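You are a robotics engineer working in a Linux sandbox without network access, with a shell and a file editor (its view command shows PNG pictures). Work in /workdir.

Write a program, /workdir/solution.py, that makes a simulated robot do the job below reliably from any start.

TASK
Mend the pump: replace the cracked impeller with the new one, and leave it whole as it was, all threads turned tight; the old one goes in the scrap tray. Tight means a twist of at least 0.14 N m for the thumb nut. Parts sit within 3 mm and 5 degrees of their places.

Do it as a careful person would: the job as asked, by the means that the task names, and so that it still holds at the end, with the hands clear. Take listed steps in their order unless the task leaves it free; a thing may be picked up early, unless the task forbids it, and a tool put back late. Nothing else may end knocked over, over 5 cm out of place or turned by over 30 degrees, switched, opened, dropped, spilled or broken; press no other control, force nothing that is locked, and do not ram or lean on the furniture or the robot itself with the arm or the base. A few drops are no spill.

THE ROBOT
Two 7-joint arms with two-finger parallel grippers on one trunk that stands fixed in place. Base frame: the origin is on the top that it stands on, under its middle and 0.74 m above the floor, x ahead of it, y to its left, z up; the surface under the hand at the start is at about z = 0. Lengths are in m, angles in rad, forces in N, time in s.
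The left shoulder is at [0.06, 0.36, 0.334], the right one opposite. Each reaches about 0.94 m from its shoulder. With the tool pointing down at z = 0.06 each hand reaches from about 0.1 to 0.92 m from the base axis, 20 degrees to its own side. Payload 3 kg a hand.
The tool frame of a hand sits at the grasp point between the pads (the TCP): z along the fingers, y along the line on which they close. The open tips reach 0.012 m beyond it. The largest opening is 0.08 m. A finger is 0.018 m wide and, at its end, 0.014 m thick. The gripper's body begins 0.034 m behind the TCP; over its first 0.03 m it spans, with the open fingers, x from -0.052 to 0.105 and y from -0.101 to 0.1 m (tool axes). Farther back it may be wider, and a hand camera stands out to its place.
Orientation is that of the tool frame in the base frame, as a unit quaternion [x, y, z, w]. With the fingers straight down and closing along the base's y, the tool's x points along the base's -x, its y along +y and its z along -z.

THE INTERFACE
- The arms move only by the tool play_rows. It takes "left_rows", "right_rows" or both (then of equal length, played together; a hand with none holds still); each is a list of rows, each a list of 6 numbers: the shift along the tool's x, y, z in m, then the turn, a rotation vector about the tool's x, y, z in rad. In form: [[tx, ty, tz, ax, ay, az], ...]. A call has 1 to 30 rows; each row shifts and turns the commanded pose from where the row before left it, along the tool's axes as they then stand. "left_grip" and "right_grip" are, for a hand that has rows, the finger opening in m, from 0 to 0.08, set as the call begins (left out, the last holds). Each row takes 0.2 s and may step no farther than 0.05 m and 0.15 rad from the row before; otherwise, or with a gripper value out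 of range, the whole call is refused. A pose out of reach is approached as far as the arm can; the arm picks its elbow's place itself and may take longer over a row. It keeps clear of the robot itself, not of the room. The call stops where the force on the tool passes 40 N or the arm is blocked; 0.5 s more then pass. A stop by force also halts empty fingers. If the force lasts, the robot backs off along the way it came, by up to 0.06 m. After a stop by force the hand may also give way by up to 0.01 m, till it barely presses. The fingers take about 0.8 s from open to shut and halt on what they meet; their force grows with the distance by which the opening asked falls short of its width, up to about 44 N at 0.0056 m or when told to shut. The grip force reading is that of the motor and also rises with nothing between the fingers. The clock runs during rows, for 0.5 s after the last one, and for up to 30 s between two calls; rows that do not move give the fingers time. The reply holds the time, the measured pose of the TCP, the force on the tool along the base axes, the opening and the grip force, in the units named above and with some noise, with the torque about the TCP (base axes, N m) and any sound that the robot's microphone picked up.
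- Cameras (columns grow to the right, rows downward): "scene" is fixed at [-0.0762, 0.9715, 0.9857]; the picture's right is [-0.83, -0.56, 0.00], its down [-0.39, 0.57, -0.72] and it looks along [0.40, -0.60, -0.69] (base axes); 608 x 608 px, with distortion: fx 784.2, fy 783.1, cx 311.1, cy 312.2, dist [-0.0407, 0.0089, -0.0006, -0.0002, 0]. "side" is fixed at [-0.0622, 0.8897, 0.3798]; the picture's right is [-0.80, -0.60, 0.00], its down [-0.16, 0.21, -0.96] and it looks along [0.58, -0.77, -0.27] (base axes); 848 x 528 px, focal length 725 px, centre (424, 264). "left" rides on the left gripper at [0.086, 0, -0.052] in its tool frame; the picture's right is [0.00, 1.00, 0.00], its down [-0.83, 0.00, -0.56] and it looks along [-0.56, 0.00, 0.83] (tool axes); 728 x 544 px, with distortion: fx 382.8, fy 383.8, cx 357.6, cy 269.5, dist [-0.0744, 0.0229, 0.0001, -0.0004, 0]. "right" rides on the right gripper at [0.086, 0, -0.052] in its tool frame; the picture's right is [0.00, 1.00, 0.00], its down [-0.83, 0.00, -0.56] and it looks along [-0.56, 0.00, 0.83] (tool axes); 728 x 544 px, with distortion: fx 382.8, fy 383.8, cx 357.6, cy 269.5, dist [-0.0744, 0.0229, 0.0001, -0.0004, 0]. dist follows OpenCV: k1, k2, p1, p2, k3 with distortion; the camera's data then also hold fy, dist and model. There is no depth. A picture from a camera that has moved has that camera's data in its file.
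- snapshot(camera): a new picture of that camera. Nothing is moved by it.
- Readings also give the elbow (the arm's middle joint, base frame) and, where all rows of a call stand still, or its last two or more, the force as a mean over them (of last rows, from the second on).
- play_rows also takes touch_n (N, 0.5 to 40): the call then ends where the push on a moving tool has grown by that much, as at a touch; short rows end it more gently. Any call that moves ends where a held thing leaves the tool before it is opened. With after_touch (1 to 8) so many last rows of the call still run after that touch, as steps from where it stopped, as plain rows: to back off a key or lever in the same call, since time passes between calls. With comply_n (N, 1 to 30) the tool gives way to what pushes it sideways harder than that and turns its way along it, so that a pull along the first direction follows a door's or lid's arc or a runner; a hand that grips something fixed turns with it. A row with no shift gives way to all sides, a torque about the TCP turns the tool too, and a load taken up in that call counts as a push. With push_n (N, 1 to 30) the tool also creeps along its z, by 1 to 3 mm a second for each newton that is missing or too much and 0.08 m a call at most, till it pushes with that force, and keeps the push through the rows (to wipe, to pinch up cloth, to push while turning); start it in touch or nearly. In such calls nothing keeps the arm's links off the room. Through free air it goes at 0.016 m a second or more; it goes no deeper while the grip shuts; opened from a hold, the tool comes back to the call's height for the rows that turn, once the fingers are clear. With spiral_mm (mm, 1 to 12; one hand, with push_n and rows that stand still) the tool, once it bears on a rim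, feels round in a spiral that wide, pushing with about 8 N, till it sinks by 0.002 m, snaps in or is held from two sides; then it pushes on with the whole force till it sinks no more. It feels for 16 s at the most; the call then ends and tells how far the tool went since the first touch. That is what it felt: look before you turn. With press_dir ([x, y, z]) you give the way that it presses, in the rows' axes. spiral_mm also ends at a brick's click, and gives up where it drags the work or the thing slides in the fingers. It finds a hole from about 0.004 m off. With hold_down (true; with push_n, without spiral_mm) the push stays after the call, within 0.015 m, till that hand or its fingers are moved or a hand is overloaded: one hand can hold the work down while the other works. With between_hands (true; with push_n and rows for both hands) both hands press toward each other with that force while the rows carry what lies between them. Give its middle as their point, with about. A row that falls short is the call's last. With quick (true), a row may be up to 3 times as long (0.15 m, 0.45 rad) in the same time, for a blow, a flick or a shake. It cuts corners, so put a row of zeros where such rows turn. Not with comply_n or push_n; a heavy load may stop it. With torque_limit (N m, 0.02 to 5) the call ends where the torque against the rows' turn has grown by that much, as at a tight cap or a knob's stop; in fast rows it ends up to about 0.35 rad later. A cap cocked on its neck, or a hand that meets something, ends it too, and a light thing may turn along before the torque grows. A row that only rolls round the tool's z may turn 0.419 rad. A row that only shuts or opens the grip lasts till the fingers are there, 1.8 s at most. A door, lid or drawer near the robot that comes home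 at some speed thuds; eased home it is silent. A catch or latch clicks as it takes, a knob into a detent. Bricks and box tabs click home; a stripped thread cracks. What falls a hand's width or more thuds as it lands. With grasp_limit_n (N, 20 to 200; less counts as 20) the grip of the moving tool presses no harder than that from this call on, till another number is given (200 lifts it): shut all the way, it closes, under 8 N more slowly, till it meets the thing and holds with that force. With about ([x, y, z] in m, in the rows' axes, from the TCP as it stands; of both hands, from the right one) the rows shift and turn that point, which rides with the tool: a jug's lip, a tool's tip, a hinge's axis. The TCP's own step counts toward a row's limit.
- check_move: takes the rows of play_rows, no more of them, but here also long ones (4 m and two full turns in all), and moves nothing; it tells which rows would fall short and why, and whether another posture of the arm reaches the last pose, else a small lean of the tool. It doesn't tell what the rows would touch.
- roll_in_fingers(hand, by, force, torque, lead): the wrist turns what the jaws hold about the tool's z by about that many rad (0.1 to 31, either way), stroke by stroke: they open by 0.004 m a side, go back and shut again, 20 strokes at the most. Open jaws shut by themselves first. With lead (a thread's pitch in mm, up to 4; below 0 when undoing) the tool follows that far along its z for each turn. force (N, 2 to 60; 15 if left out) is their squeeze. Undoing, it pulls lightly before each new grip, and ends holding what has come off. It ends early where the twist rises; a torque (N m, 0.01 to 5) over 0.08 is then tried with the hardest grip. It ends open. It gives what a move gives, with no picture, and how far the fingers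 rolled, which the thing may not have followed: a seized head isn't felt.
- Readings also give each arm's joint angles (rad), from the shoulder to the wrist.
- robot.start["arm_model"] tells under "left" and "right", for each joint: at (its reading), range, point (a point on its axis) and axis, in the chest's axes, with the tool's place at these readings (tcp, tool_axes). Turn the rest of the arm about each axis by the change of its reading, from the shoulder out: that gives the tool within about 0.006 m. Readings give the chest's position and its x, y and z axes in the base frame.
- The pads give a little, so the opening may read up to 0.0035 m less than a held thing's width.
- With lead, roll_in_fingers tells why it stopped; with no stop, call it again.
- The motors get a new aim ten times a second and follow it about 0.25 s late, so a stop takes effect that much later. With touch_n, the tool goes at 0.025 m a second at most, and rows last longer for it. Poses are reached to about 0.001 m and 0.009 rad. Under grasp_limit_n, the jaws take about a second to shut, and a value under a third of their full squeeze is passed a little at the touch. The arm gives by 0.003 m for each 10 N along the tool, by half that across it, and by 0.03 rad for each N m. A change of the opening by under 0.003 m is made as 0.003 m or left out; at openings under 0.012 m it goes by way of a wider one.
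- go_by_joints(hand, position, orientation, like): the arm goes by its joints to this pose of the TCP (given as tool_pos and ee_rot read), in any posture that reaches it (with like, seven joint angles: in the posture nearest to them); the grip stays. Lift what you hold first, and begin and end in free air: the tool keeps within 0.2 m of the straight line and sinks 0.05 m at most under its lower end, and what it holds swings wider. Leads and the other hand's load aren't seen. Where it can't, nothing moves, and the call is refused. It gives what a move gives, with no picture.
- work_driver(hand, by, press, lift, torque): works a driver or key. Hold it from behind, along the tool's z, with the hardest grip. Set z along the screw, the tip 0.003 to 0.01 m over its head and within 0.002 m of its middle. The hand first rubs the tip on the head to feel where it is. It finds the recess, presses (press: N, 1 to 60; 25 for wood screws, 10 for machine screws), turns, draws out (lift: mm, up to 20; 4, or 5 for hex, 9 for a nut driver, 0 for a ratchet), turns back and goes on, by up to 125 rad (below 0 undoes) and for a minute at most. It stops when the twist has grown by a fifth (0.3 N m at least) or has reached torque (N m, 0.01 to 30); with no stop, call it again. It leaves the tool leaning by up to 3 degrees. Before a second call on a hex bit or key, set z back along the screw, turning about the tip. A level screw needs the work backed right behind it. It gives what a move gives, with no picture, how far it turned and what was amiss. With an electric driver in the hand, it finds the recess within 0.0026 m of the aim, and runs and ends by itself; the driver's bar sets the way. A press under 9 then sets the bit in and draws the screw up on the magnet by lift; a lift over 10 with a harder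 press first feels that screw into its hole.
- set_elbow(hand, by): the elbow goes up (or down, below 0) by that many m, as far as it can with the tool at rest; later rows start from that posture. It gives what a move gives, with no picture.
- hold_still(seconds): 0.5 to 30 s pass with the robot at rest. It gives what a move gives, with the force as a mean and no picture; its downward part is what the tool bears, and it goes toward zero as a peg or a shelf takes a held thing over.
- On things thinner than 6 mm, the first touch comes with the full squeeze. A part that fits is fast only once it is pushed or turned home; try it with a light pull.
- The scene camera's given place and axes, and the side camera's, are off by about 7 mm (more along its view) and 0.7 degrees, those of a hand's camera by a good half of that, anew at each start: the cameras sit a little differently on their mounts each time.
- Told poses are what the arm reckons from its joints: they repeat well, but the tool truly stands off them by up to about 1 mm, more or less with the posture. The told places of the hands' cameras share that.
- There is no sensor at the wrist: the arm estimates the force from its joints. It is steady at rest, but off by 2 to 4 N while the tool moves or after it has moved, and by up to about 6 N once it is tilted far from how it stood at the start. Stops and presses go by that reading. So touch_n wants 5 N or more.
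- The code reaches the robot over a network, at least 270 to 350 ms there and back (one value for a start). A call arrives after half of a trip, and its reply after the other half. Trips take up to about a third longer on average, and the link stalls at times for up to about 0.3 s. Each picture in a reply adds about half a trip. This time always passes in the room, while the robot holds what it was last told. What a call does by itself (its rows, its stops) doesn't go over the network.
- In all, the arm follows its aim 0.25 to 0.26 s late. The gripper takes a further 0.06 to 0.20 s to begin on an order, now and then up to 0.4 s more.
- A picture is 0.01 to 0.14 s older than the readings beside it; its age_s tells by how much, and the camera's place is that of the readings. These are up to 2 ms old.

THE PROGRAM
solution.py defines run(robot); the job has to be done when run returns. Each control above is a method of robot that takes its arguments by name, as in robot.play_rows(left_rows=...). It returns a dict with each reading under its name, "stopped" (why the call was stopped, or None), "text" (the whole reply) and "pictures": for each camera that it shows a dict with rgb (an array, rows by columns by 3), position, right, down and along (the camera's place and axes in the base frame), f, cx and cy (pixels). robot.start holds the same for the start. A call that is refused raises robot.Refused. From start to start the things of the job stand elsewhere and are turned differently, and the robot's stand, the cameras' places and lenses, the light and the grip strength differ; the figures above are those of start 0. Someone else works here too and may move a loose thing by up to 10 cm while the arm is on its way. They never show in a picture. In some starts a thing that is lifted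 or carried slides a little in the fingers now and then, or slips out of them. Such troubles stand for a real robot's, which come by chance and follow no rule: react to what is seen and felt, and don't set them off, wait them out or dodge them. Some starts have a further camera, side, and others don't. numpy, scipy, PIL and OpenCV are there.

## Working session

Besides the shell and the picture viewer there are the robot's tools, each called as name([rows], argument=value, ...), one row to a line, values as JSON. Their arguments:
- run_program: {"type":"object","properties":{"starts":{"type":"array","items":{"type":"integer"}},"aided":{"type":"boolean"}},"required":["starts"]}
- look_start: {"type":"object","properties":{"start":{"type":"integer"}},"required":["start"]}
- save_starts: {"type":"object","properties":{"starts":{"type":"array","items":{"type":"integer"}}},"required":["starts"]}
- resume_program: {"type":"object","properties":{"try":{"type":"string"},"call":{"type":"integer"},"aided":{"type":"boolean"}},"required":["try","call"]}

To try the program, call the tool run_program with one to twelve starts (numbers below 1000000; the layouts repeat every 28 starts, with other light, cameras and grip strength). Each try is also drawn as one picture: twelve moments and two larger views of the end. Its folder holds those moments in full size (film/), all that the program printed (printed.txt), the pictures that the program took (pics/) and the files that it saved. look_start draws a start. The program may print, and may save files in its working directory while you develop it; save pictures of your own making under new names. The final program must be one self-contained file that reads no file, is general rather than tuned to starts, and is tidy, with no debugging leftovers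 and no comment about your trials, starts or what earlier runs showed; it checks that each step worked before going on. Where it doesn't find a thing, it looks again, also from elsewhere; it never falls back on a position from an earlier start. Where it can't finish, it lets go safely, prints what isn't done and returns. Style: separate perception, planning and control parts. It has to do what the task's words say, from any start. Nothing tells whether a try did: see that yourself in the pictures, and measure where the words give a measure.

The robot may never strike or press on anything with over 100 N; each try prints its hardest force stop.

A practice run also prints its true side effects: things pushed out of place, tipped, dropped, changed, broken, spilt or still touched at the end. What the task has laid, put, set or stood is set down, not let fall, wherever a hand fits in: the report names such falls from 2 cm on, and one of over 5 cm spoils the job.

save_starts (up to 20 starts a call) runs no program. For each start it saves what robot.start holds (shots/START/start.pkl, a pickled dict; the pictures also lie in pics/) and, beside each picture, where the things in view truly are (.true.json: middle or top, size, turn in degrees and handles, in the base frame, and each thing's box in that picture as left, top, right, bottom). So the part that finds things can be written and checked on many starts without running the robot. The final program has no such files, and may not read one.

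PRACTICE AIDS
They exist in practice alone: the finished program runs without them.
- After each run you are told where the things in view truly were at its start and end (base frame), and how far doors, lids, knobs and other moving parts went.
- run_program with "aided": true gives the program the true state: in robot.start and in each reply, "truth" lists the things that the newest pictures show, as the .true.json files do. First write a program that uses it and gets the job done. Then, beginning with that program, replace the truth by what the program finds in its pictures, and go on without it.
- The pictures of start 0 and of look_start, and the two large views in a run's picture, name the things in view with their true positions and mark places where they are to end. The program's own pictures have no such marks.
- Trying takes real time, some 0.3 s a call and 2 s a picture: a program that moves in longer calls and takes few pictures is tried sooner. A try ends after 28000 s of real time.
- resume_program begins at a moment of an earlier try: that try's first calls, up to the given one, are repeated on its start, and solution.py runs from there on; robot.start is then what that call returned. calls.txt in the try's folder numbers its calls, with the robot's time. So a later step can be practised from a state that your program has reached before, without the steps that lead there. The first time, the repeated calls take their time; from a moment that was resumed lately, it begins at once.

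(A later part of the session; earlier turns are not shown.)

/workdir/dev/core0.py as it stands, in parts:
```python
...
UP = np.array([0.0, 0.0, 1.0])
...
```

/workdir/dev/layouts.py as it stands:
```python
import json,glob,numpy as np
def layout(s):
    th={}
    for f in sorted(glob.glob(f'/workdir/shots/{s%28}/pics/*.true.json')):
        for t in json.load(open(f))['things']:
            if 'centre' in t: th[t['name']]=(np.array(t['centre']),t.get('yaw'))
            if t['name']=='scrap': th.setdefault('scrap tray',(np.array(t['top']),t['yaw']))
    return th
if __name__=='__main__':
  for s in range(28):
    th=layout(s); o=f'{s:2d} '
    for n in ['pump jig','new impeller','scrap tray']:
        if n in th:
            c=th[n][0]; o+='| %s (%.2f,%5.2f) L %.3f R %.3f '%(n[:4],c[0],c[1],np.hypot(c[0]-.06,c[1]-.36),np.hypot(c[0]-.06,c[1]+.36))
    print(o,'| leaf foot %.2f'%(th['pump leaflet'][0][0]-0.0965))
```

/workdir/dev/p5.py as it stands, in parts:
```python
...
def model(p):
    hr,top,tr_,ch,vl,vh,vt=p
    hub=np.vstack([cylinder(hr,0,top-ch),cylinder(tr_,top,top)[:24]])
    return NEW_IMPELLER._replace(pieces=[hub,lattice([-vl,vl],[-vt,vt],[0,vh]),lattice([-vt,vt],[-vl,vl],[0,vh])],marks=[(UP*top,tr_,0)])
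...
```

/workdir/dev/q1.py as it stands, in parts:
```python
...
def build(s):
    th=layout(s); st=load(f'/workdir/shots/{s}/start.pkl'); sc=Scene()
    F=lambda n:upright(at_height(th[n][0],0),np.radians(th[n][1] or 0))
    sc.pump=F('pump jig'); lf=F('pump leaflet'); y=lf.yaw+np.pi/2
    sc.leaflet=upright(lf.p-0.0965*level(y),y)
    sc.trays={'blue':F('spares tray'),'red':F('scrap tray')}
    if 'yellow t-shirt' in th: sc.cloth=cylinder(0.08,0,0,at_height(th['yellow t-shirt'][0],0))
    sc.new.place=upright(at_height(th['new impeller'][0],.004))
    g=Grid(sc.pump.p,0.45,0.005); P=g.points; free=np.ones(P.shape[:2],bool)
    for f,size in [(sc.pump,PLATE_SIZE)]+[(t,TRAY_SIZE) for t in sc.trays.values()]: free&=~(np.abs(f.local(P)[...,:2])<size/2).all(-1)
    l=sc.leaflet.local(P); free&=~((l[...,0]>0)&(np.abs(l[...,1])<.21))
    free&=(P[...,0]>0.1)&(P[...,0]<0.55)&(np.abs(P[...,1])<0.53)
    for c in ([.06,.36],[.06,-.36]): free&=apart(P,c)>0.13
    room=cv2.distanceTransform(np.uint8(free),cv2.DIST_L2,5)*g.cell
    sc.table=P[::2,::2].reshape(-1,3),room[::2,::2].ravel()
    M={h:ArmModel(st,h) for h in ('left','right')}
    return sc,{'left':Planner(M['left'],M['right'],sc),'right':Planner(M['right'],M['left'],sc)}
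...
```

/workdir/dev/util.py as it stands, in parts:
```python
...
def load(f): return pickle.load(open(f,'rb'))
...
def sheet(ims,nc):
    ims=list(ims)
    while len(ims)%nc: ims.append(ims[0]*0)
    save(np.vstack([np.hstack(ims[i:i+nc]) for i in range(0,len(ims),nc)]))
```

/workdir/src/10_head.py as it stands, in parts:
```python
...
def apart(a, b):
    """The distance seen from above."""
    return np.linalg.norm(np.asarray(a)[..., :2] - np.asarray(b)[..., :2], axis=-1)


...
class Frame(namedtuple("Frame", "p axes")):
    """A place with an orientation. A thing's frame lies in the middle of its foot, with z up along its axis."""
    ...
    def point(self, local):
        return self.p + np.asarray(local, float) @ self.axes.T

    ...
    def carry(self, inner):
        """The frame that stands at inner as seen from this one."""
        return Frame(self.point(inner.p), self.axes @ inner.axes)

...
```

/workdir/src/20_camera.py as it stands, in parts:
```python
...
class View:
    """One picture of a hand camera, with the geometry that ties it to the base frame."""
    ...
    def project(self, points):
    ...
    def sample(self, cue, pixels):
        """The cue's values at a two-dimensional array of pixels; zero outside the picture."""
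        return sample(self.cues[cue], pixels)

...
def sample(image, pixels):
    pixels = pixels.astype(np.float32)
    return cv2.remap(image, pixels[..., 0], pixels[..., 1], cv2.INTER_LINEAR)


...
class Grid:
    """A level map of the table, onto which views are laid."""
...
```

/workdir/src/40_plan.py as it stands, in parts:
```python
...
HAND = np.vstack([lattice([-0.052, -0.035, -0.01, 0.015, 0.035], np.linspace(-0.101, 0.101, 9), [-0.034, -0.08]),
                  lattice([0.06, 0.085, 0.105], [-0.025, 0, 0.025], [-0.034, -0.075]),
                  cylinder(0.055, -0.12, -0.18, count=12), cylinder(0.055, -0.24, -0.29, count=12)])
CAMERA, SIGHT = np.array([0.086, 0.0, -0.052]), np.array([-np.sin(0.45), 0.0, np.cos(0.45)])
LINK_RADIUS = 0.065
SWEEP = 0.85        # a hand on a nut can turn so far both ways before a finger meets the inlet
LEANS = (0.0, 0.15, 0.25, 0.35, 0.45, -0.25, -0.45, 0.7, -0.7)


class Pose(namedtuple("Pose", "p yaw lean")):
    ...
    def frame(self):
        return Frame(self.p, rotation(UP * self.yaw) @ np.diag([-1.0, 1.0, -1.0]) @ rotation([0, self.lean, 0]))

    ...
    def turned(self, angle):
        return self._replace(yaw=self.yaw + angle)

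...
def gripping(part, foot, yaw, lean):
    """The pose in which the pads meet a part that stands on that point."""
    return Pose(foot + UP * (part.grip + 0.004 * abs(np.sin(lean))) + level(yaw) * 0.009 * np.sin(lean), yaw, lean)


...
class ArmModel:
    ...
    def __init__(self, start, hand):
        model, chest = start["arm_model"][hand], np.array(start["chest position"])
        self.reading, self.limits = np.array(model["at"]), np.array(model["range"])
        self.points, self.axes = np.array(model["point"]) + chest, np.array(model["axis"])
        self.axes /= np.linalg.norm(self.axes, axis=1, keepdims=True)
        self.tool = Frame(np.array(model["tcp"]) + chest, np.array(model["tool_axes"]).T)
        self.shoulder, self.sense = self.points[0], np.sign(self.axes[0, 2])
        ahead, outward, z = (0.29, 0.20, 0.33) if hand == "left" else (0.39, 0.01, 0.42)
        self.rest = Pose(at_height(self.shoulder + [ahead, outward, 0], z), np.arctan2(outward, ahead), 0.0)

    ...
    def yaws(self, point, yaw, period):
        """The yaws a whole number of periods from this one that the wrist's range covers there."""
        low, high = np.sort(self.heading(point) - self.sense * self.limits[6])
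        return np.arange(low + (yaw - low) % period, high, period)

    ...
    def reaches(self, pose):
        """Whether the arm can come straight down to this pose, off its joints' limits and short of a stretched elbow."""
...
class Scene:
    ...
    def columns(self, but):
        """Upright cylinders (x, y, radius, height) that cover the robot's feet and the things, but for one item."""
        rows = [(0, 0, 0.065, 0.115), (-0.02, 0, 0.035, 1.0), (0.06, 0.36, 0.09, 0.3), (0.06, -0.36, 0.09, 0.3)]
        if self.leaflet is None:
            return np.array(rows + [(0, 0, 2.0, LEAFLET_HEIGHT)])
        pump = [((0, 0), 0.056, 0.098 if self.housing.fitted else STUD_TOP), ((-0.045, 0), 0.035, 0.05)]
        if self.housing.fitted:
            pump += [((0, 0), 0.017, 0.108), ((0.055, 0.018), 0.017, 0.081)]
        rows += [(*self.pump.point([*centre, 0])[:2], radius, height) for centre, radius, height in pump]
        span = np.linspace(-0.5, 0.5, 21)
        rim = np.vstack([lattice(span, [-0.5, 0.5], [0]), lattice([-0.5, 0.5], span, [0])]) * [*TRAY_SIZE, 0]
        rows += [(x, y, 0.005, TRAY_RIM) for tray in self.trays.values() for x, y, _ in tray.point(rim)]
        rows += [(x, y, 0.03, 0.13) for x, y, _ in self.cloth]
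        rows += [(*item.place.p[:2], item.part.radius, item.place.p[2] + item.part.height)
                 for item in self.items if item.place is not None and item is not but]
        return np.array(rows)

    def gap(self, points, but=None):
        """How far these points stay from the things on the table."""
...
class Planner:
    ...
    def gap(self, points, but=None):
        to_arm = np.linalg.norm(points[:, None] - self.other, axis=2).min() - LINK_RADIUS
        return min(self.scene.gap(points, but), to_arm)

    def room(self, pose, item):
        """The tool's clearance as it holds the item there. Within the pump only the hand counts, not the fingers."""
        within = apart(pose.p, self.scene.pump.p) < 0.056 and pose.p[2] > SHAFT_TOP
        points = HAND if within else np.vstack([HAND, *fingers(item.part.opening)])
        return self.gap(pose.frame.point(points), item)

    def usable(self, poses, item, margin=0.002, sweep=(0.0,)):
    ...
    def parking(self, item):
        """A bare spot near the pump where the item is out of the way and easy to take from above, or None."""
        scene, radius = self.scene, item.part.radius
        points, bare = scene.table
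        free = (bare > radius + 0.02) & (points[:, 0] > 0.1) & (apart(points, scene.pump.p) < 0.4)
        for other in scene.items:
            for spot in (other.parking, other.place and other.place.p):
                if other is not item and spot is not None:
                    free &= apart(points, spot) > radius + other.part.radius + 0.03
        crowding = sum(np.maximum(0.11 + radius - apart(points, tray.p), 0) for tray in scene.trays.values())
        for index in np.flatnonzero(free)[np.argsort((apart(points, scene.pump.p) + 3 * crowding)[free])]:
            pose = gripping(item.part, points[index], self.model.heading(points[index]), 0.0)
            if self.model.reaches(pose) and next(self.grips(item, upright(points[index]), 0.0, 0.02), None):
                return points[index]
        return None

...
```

```bash
cd /workdir; python - <<'E'
s=open('src/40_plan.py').read()
s=s.replace('(0.29, 0.20, 0.33) if hand == "left" else (0.39, 0.01, 0.42)','(0.24, 0.26, 0.40) if hand == "left" else (0.39, 0.01, 0.42)')
s=s.replace('''        return self.gap(pose.frame.point(points), item)
''','''        points = pose.frame.point(points)
        return self.gap(np.vstack([points, points + UP * max(0.16 - pose.p[2], 0)]), item)
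''')
s=s.replace("free = (bare > radius + 0.02) &","free = (bare > max(radius + 0.006, 0.035)) &")
open('src/40_plan.py','w').write(s)
s=open('dev/q1.py').read()
s=s.replace("(P[...,0]>0.1)","(P[...,0]>0.06)")
s=s.replace("sc.trays={'blue':F('spares tray'),","sc.trays={'blue':F('spares tray' if 'spares tray' in th else 'new impeller'),")
open('dev/q1.py','w').write(s)
E
python dev/q1.py
```

```text
 0 r l:400-2 r:400-0  nut 0.025 nut 0.025 nut 0.025 0.15 0.13 0.15 0.15 cl:0.00(23,35) cr:0.00(23,39) nl:0.15(16,15) nr:0.15(15,15) 10s
 1 l l:400-0 r:400-0  nut 0.025 nut 0.025 nut 0.025 0.14 0.13 0.13 0.13 cl:0.25(10,19) cr:0.00(23,34) nl:0.00(14,23) nr:0.00(15,23) 3s
 2 r l:400-2 r:400-0  nut 0.025 nut 0.025 nut 0.025 0.31 0.13 0.15 0.15 cl:0.00(23,38) cr:0.00(23,32) nl:0.45(6,6) nr:0.15(16,15) 15s
 3 r l:400-0 r:400-0  nut 0.025 nut 0.025 nut 0.025 0.14 0.14 0.14 0.15 cl:0.00(23,21) cr:0.00(23,29) nl:0.00(17,23) nr:0.25(14,10) 3s
 4 r l:400-2 r:400-0  nut 0.025 nut 0.025 nut 0.018 0.35 0.13 0.15 0.15 cl:0.00(23,36) cr:0.25(10,30) nl:0.35(11,7) nr:0.00(16,23) 14s
 5 l l:400-0 r:400-0  nut 0.025 nut 0.025 nut 0.018 0.38 0.13 0.14 0.15 cl:0.00(23,32) cr:0.45(6,18) nl:0.35(11,7) nr:0.00(16,23) 9s
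 6 l l:400-0 r:400-0  nut 0.025 nut 0.018 nut 0.025 0.15 0.13 0.14 0.14 cl:0.00(23,30) cr:0.35(7,24) nl:0.00(16,23) nr:0.00(17,23) 3s
 7 l l:400-0 r:400-2  nut 0.025 nut 0.025 nut 0.018 0.15 0.14 0.15 0.15 cl:0.45(6,18) cr:0.00(23,39) nl:0.00(15,23) nr:0.00(15,23) 8s
 8 r l:400-0 r:400-0  nut 0.025 nut 0.025 nut 0.025 0.15 0.13 0.14 0.15 cl:0.00(23,13) cr:0.00(23,39) nl:0.15(10,15) nr:0.15(3,15) 8s
 9 l l:400-0 r:400-0  nut 0.025 nut 0.025 nut 0.025 0.14 0.14 0.14 0.14 cl:0.25(10,20) cr:0.00(23,39) nl:0.00(16,23) nr:0.00(16,23) 11s
10 l l:400-0 r:400-0  nut 0.025 nut 0.025 nut 0.018 0.15 0.14 0.15 0.15 cl:0.00(23,29) cr:0.25(10,30) nl:0.15(16,15) nr:0.00(16,23) 6s
11 r l:400-2 r:400-0  nut 0.025 nut 0.025 nut 0.018 0.19 0.13 0.15 0.15 cl:0.00(23,30) cr:0.00(23,39) nl:- nr:0.15(3,15) 9s
12 r l:400-0 r:400-0  nut 0.025 nut 0.024 nut 0.018 0.14 0.14 0.15 0.15 cl:0.00(23,29) cr:0.45(6,18) nl:0.45(6,6) nr:0.00(16,23) 5s
13 l l:400-0 r:400-0  nut 0.025 nut 0.018 nut 0.025 0.15 0.14 0.14 0.14 cl:0.25(10,10) cr:0.00(23,32) nl:0.00(15,23) nr:0.00(17,23) 4s
14 r l:400-2 r:400-0  nut 0.025 nut 0.025 nut 0.025 0.28 0.13 0.14 0.15 cl:0.15(15,35) cr:0.00(23,39) nl:0.45(6,6) nr:0.00(13,23) 11s
15 r l:400-2 r:400-0  nut 0.025 nut 0.018 nut 0.025 0.15 0.14 0.15 0.15 cl:0.00(23,29) cr:0.15(15,35) nl:0.15(7,15) nr:0.00(15,23) 10s
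16 l l:400-0 r:400-0  nut 0.025 nut 0.018 nut 0.025 0.14 0.13 0.13 0.14 cl:0.15(15,12) cr:0.00(23,32) nl:0.00(15,23) nr:0.00(16,23) 4s
17 l l:000-0 r:422-2  nut 0.025 nut 0.018 nut NONE 0.14 0.15 0.16 0.18 cl:0.15(15,23) cr:0.35(7,24) nl:0.25(29,10) nr:0.35(24,7) 8s
18 l l:400-0 r:400-2  nut 0.025 nut 0.018 nut 0.024 0.14 0.14 0.15 0.15 cl:0.25(10,6) cr:0.15(15,31) nl:0.15(35,15) nr:0.15(31,15) 5s
19 l l:200-0 r:400-0  nut 0.025 nut 0.025 nut 0.025 0.15 0.13 0.14 0.14 cl:0.25(10,2) cr:0.00(23,36) nl:0.00(16,23) nr:0.00(15,23) 5s
20 r l:400-0 r:400-0  nut 0.025 nut 0.025 nut 0.025 0.15 0.13 0.14 0.14 cl:0.00(23,24) cr:0.00(23,39) nl:0.00(15,23) nr:0.00(15,23) 6s
21 r l:400-0 r:400-0  nut 0.025 nut 0.025 nut 0.025 0.14 0.13 0.14 0.14 cl:0.15(15,30) cr:0.00(23,29) nl:0.00(15,23) nr:0.00(17,23) 5s
22 r l:400-0 r:400-0  nut 0.025 nut 0.018 nut 0.025 0.16 0.13 0.13 0.14 cl:0.00(23,30) cr:0.00(23,29) nl:0.25(13,10) nr:0.00(17,23) 6s
23 r l:400-0 r:400-0  nut 0.025 nut 0.025 nut 0.025 0.15 0.13 0.14 0.15 cl:0.00(23,13) cr:0.25(10,30) nl:0.15(11,15) nr:0.00(16,23) 2s
24 l l:400-0 r:400-2  nut 0.025 nut 0.018 nut 0.018 0.14 0.15 0.15 0.15 cl:0.00(23,29) cr:0.35(7,24) nl:0.35(24,7) nr:0.15(32,15) 6s
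25 r l:400-0 r:400-0  nut 0.025 nut 0.025 nut 0.025 0.14 0.14 0.14 0.14 cl:0.00(23,32) cr:0.00(23,34) nl:0.00(16,23) nr:0.00(16,23) 9s
26 r l:400-2 r:400-0  nut 0.025 nut 0.025 nut 0.018 0.15 0.15 0.15 0.15 cl:0.15(15,30) cr:0.35(7,24) nl:0.35(7,7) nr:0.00(15,23) 7s
27 r l:400-0 r:400-0  nut 0.025 nut 0.018 nut 0.025 0.15 0.13 0.14 0.15 cl:0.15(15,29) cr:0.15(15,35) nl:0.15(15,15) nr:0.00(15,23) 7s
```

```bash
cd /workdir; python - <<'E'
s=open('src/40_plan.py').read()
s=s.replace('''        rows = [(0, 0, 0.065, 0.115), (-0.02, 0, 0.035, 1.0), (0.06, 0.36, 0.09, 0.3), (0.06, -0.36, 0.09, 0.3)]
''','''        rows = list(ROBOT_COLUMNS)
''')
s=s.replace('''LINK_RADIUS = 0.065
''','''LINK_RADIUS = 0.065
ROBOT_COLUMNS = [(0, 0, 0.065, 0.115), (-0.02, 0, 0.035, 1.0),
                 *((0.06, y, *size) for y in (-0.36, 0.36) for size in ((0.09, 0.07), (0.072, 0.3)))]
''')
open('src/40_plan.py','w').write(s)
E
cat > /tmp/t.py <<'E'
import sys; sys.path.insert(0,'/workdir/dev')
from q1 import *
for s in (17,24,18):
  sc,PL=build(s); P=PL['left']; print(sc.pump.p,np.degrees(sc.pump.yaw))
  for nut in sc.nuts:
    seat=sc.pump.carry(nut.seat)
    for yaw in P.model.yaws(seat.p, sc.pump.yaw + np.arctan2(nut.seat.p[1], nut.seat.p[0]), np.pi):
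        pose=gripping(NUT,seat.p,yaw,0)
        print(seat.p,round(yaw,2),[ (int(1e3*sc.gap(pose.turned(a).frame.point(HAND))),int(1e3*P.room(pose.turned(a),nut)),P.model.reaches(pose.turned(a))) for a in np.linspace(-.85,.85,5)])
for s in (2,4,5,14):
  sc,PL=build(s); h=max(PL,key=lambda h:apart(PL[h].model.shoulder,sc.pump.p)); print(s,sc.pump.p,PL[h].parking(sc.housing),[t.p for t in sc.trays.values()])
E
python /tmp/t.py
```

```text
[ 0.175 -0.14   0.   ] -79.0
[ 0.2202 -0.1312  0.084 ] -2.95 [(24, 24, True), (25, 25, True), (25, 25, True), (25, 25, True), (25, 25, True)]
[ 0.2202 -0.1312  0.084 ] 0.19 [(25, 25, True), (25, 25, True), (25, 25, True), (25, 25, True), (25, 25, False)]
[ 0.1448 -0.1053  0.084 ] -4.0 [(18, 18, True), (25, 25, True), (25, 25, True), (25, 25, True), (25, 25, True)]
[ 0.1448 -0.1053  0.084 ] -0.86 [(18, 18, True), (25, 25, True), (18, 18, True), (18, 18, True), (24, 24, True)]
[ 0.16   -0.1835  0.084 ] -1.9 [(25, 25, True), (25, 25, True), (25, 25, True), (25, 25, True), (17, 17, True)]
[ 0.157 -0.069  0.   ] -100.0
[ 0.2023 -0.077   0.084 ] -3.32 [(25, 25, True), (25, 25, True), (25, 25, True), (25, 25, True), (25, 25, True)]
[ 0.2023 -0.077   0.084 ] -0.17 [(25, 25, True), (25, 25, True), (25, 25, True), (25, 25, True), (25, 25, True)]
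[ 0.1413 -0.0258  0.084 ] -4.36 [(18, 18, False), (18, 18, True), (14, 14, True), (18, 18, True), (24, 24, True)]
[ 0.1413 -0.0258  0.084 ] -1.22 [(17, 17, True), (18, 18, True), (18, 18, True), (18, 18, True), (18, 18, True)]
[ 0.1274 -0.1042  0.084 ] -2.27 [(18, 18, True), (18, 18, True), (18, 18, True), (18, 18, True), (21, 21, True)]
[ 0.166 -0.096  0.   ] -83.0
[ 0.2117 -0.0904  0.084 ] -3.02 [(25, 25, True), (25, 25, True), (25, 25, True), (25, 25, True), (25, 25, True)]
[ 0.2117 -0.0904  0.084 ] 0.12 [(25, 25, True), (25, 25, True), (25, 25, True), (25, 25, True), (25, 25, False)]
[ 0.1383 -0.0593  0.084 ] -4.07 [(18, 18, True), (18, 18, True), (18, 18, True), (25, 25, True), (25, 25, True)]
[ 0.1383 -0.0593  0.084 ] -0.93 [(18, 18, True), (18, 18, True), (18, 18, True), (18, 18, True), (18, 18, True)]
[ 0.148  -0.1383  0.084 ] -1.97 [(24, 24, True), (25, 25, True), (25, 25, True), (25, 25, True), (25, 25, True)]
2 [0.231 0.074 0.   ] [ 0.471 -0.126  0.   ] [array([0.275, 0.367, 0.   ]), array([ 0.298, -0.138,  0.   ])]
4 [0.217 0.06  0.   ] [ 0.427 -0.22   0.   ] [array([0.286, 0.346, 0.   ]), array([ 0.256, -0.175,  0.   ])]
5 [ 0.217 -0.03   0.   ] [0.457 0.26  0.   ] [array([0.285, 0.203, 0.   ]), array([ 0.274, -0.283,  0.   ])]
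14 [0.214 0.11  0.   ] [0.434 0.29  0.   ] [array([0.272, 0.364, 0.   ]), array([ 0.3  , -0.154,  0.   ])]
```

```bash
cd /workdir; cat > /tmp/t.py <<'E'
exec(open('/workdir/dev/util.py').read())
sys.path.insert(0,'/workdir/dev')
from layouts import layout
import json
ims=[]
for s in (2,4,5,14,11,26,0,19):
    st=load(f'shots/{s}/start.pkl'); th=layout(s)
    g=Grid(np.array([0.45,0,0]),0.7,0.004)
    p=st['pictures']['scene']; v=View(p,Frame(np.array([5,5,5.]),np.eye(3)),0.08)
    im=sample(v.rgb,v.project(g.points)).astype(np.uint8).copy()
    foot=th['pump leaflet'][0][0]-0.0965
    for x,c in ((foot,(0,255,0)),(foot+.193,(255,0,0)),(foot+.25,(0,0,255))): im[int((x+.25)/.004),::3]=c
    im[::3,int((-.535+.7)/.004)]=(255,255,0)
    ims.append(im[::-1,::-1])
sheet(ims,4)
E
python /tmp/t.py
```

```text
(no output)
```

View /workdir/pics/a.png

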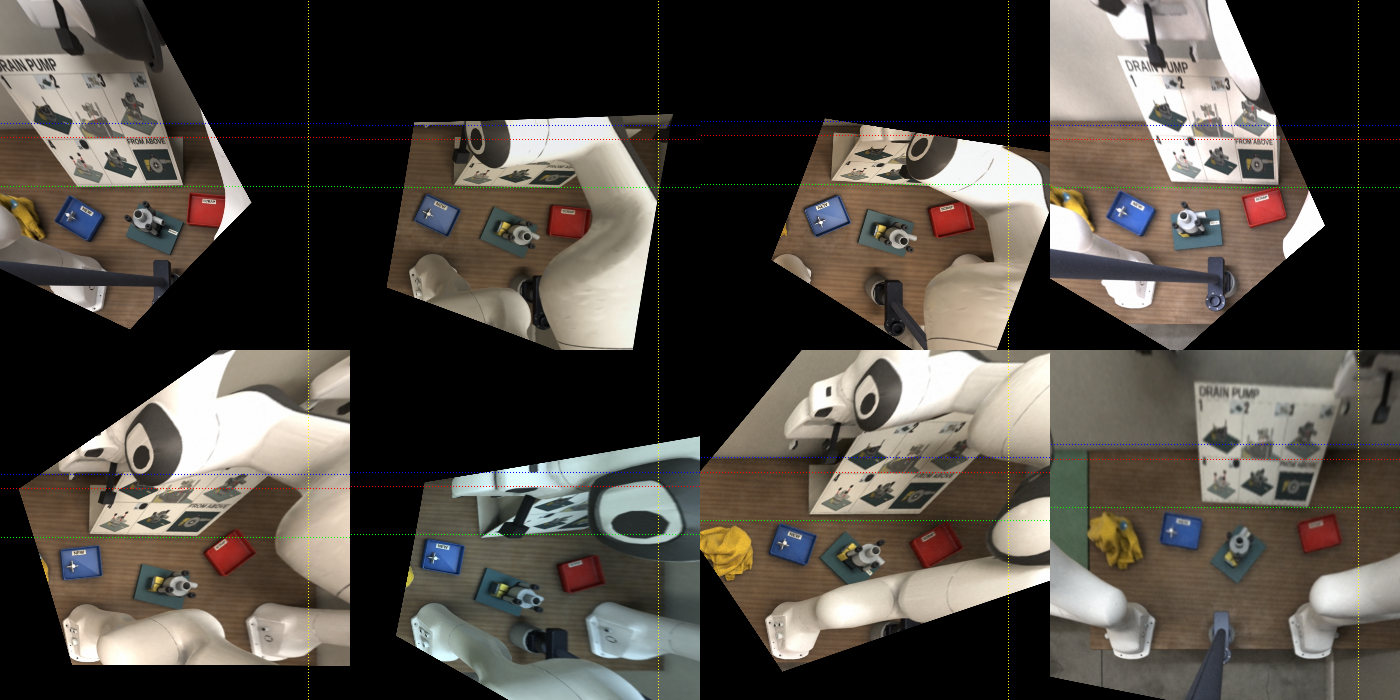

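```bash
cd /workdir; cat runs/*/printed.txt | grep -oiE "(stopped|Stopped)[^|]*" | sed -E 's/[0-9]+(\.[0-9]+)?/N/g' | sort | uniq -c | sort -rn | head -12; cat runs/*/printed.txt | grep -oiE "[^|]*(out of reach|would meet|heard)[^|]*" | sed -E 's/.* t [0-9.]+ //; s/[0-9]+(\.[0-9]+)?/N/g' | sort | uniq -c | sort -rn | head; cat runs/014_start0/printed.txt | cut -c1-260 | head -24
```

```text
      7 stopped in row N (right hand): the force on the tool changed by as much as was asked; the commanded pose now lies on the row's line, as far along as the tool got
      4 stopped in row N (right hand): the arm was blocked (forearm on something outside); the commanded pose is now the measured one
      2 stopped': None, 'text': 'every row is in reach', 'every row is in reach': '', 'pictures': {}}
      1 stopped: the jaws are shut, and hold nothing
      1 stopped: the force on the tool passed its limit at N N (the readings are from after the stop); the commanded pose is now the measured one 
      1 stopped': None, 'text': 'left hand would fall short: row N, N, N (row N: joint N at its end (N is at the shoulder); short by N m and N rad; no clear posture reaches the last pose from here)', 'left hand would fall short': 'row N, N, N (row N: joint N at its end (N is at the shoulder); short by N m and N rad; no clear posture reaches the last pose from here)', 'pictures': {}}
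      1 stopped': None, 'text': "left hand would fall short: row N (row N: the arm would meet the robot's body; short by N m and N rad; no clear posture reaches the last pose from here; it does with the tool turned by [-N, N, N] rad about the base axes)", 'left hand would fall short': "row N (row N: the arm would meet the robot's body; short by N m and N rad; no clear posture reaches the last pose from here; it does with the tool turned by [-N, N, N] rad about the base axes)", 'pictures': {}}
      1 stopped': <class 'NoneType'>, 'text': <class 'str'>, 'time_s': <class 'float'>, 'left_tool_pos': <class 'list'>, 'left_ee_rot': <class 'list'>, 'left_contact_force': <class 'list'>, 'left_moment': <class 'list'>, 'left_opening': <class 'float'>, 'left_grasp_force': <class 'float'>, 'left_joint angles': <class 'list'>, 'left_elbow': <class 'list'>, 'right_tool_pos': <class 'list'>, 'right_ee_rot': <class 'list'>, 'right_contact_force': <class 'list'>, 'right_moment': <class 'list'>, 'right_opening': <class 'float'>, 'right_grasp_force': <class 'float'>, 'right_joint angles': <class 'list'>, 'right_elbow': <class 'list'>, "left joints allow a turn about the tool's z of": <class 'list'>, 'chest position': <class 'list'>, 'chest axes': <class 'list'>, 'truth': <class 'list'>, 'pictures': <class 'dict'>} <class 'dict'>
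      1 stopped', 'text', 'taken', 'truth', 'pictures']
      1 stopped in row N (right hand): the torque grew by the amount asked; the commanded pose is now the measured one
      1 stopped in row N (right hand): the force on the tool passed its limit at N N (the readings are from after the stop); the commanded pose is now the measured one
      1 stopped in row N (left hand): the force on the tool passed its limit at N N (the readings are from after the stop); the commanded pose is now the measured one
      6     left hand out of reach, approached as far as the arm can: row N (row N: joint N at its end (N is at the shoulder); short by N m and N rad) 
      1 {'stopped': None, 'text': "left hand would fall short: row N (row N: the arm would meet the robot's body; short by N m and N rad; no clear posture reaches the last pose from here; it does with the tool turned by [-N, N, N] rad about the base axes)", 'left hand would fall short': "row N (row N: the arm would meet the robot's body; short by N m and N rad; no clear posture reaches the last pose from here; it does with the tool turned by [-N, N, N] rad about the base axes)", 'pictures': {}}
      1 left hand out of reach, approached as far as the arm can: row N (row N: the arm would meet the other arm; short by N m and N rad)
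      1 heard: pop
r move [ 0.4353 -0.1635  0.2396] yaw 0.71 e [0. 0. 0.] F [-0.5  1.2 -1.2] op 0.0296 0.0 the right forearm leant on something, up
margin 0.9788027131766857
l move [0.3539 0.3901 0.0303] yaw -0.33 e [-0.   0.1 -0.2] F [-0.7 -1.1  1.5] op 0.0263 0.1 the right forearm leant on something, up
l grip [0.3539 0.39   0.0305] yaw -0.33 e [-0.  0.  0.] F [-0.4 -1.1  2.2] op 0.0126 44.7 the right forearm leant on something, up
([0.351, 0.391, 0.015], -108.0, 2)
([0.35, 0.39, 0.044], -108.0, 2) [0.3537 0.3895 0.0601]
off [-0.0021 -0.0007  0.0164]
ERR (0, 0) ([0.285, 0.129, 0.082], -135.0, 1)
l move [0.2875 0.1261 0.0945] yaw -0.80 e [0. 0. 0.] F [0.4 0.8 2.5] op 0.0126 44.1 the right forearm leant on something, up
([0.285, 0.129, 0.079], -135.0, 1) ([0.284, 0.131, 0.047], -135.0, 0)
l move [0.2874 0.1263 0.0945] yaw -0.80 e [-0.1  0.2  2. ] F [-1.1  1.4  9.3] op 0.0126 44.2 the right forearm leant on something, up
([0.285, 0.129, 0.079], -135.0, 1)
l move [0.2874 0.1263 0.0945] yaw -0.80 e [-0.1  0.2  4. ] F [-1.5  0.9 15.4] op 0.0126 44.2 the right forearm leant on something, up
([0.285, 0.129, 0.079], -135.0, 1)
l move [0.2876 0.1261 0.0944] yaw -0.80 e [0.1 0.  5.9] F [-2.1  1.  18.2] op 0.0126 44.7 the right forearm leant on something, up
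([0.285, 0.129, 0.078], -135.0, 1)
l move [0.2865 0.1277 0.0976] yaw -0.80 e [-0.4  0.7  0. ] F [-0.2  0.1  2.5] op 0.0126 43.7 the right forearm leant on something, up
ERR (0.0015, 0) ([0.285, 0.13, 0.081], -135.0, 1)
l move [0.288  0.1273 0.0937] yaw -0.80 e [0. 0. 0.] F [0.4 0.6 1.7] op 0.0126 44.3 the right forearm leant on something, up
([0.285, 0.13, 0.078], -135.0, 1) ([0.284, 0.131, 0.047], -135.0, 0)
l move [0.2881 0.1274 0.0934] yaw -0.80 e [0.1 0.1 1.7] F [-1.8  1.8  9.5] op 0.0126 43.8 the right forearm leant on something, up
([0.285, 0.13, 0.078], -135.0, 2)
l move [0.288  0.1273 0.0933] yaw -0.80 e [0.  0.  3.6] F [-2.5  2.6 12.9] op 0.0126 43.9 the right forearm leant on something, up
([0.285, 0.13, 0.078], -135.0, 2)
```

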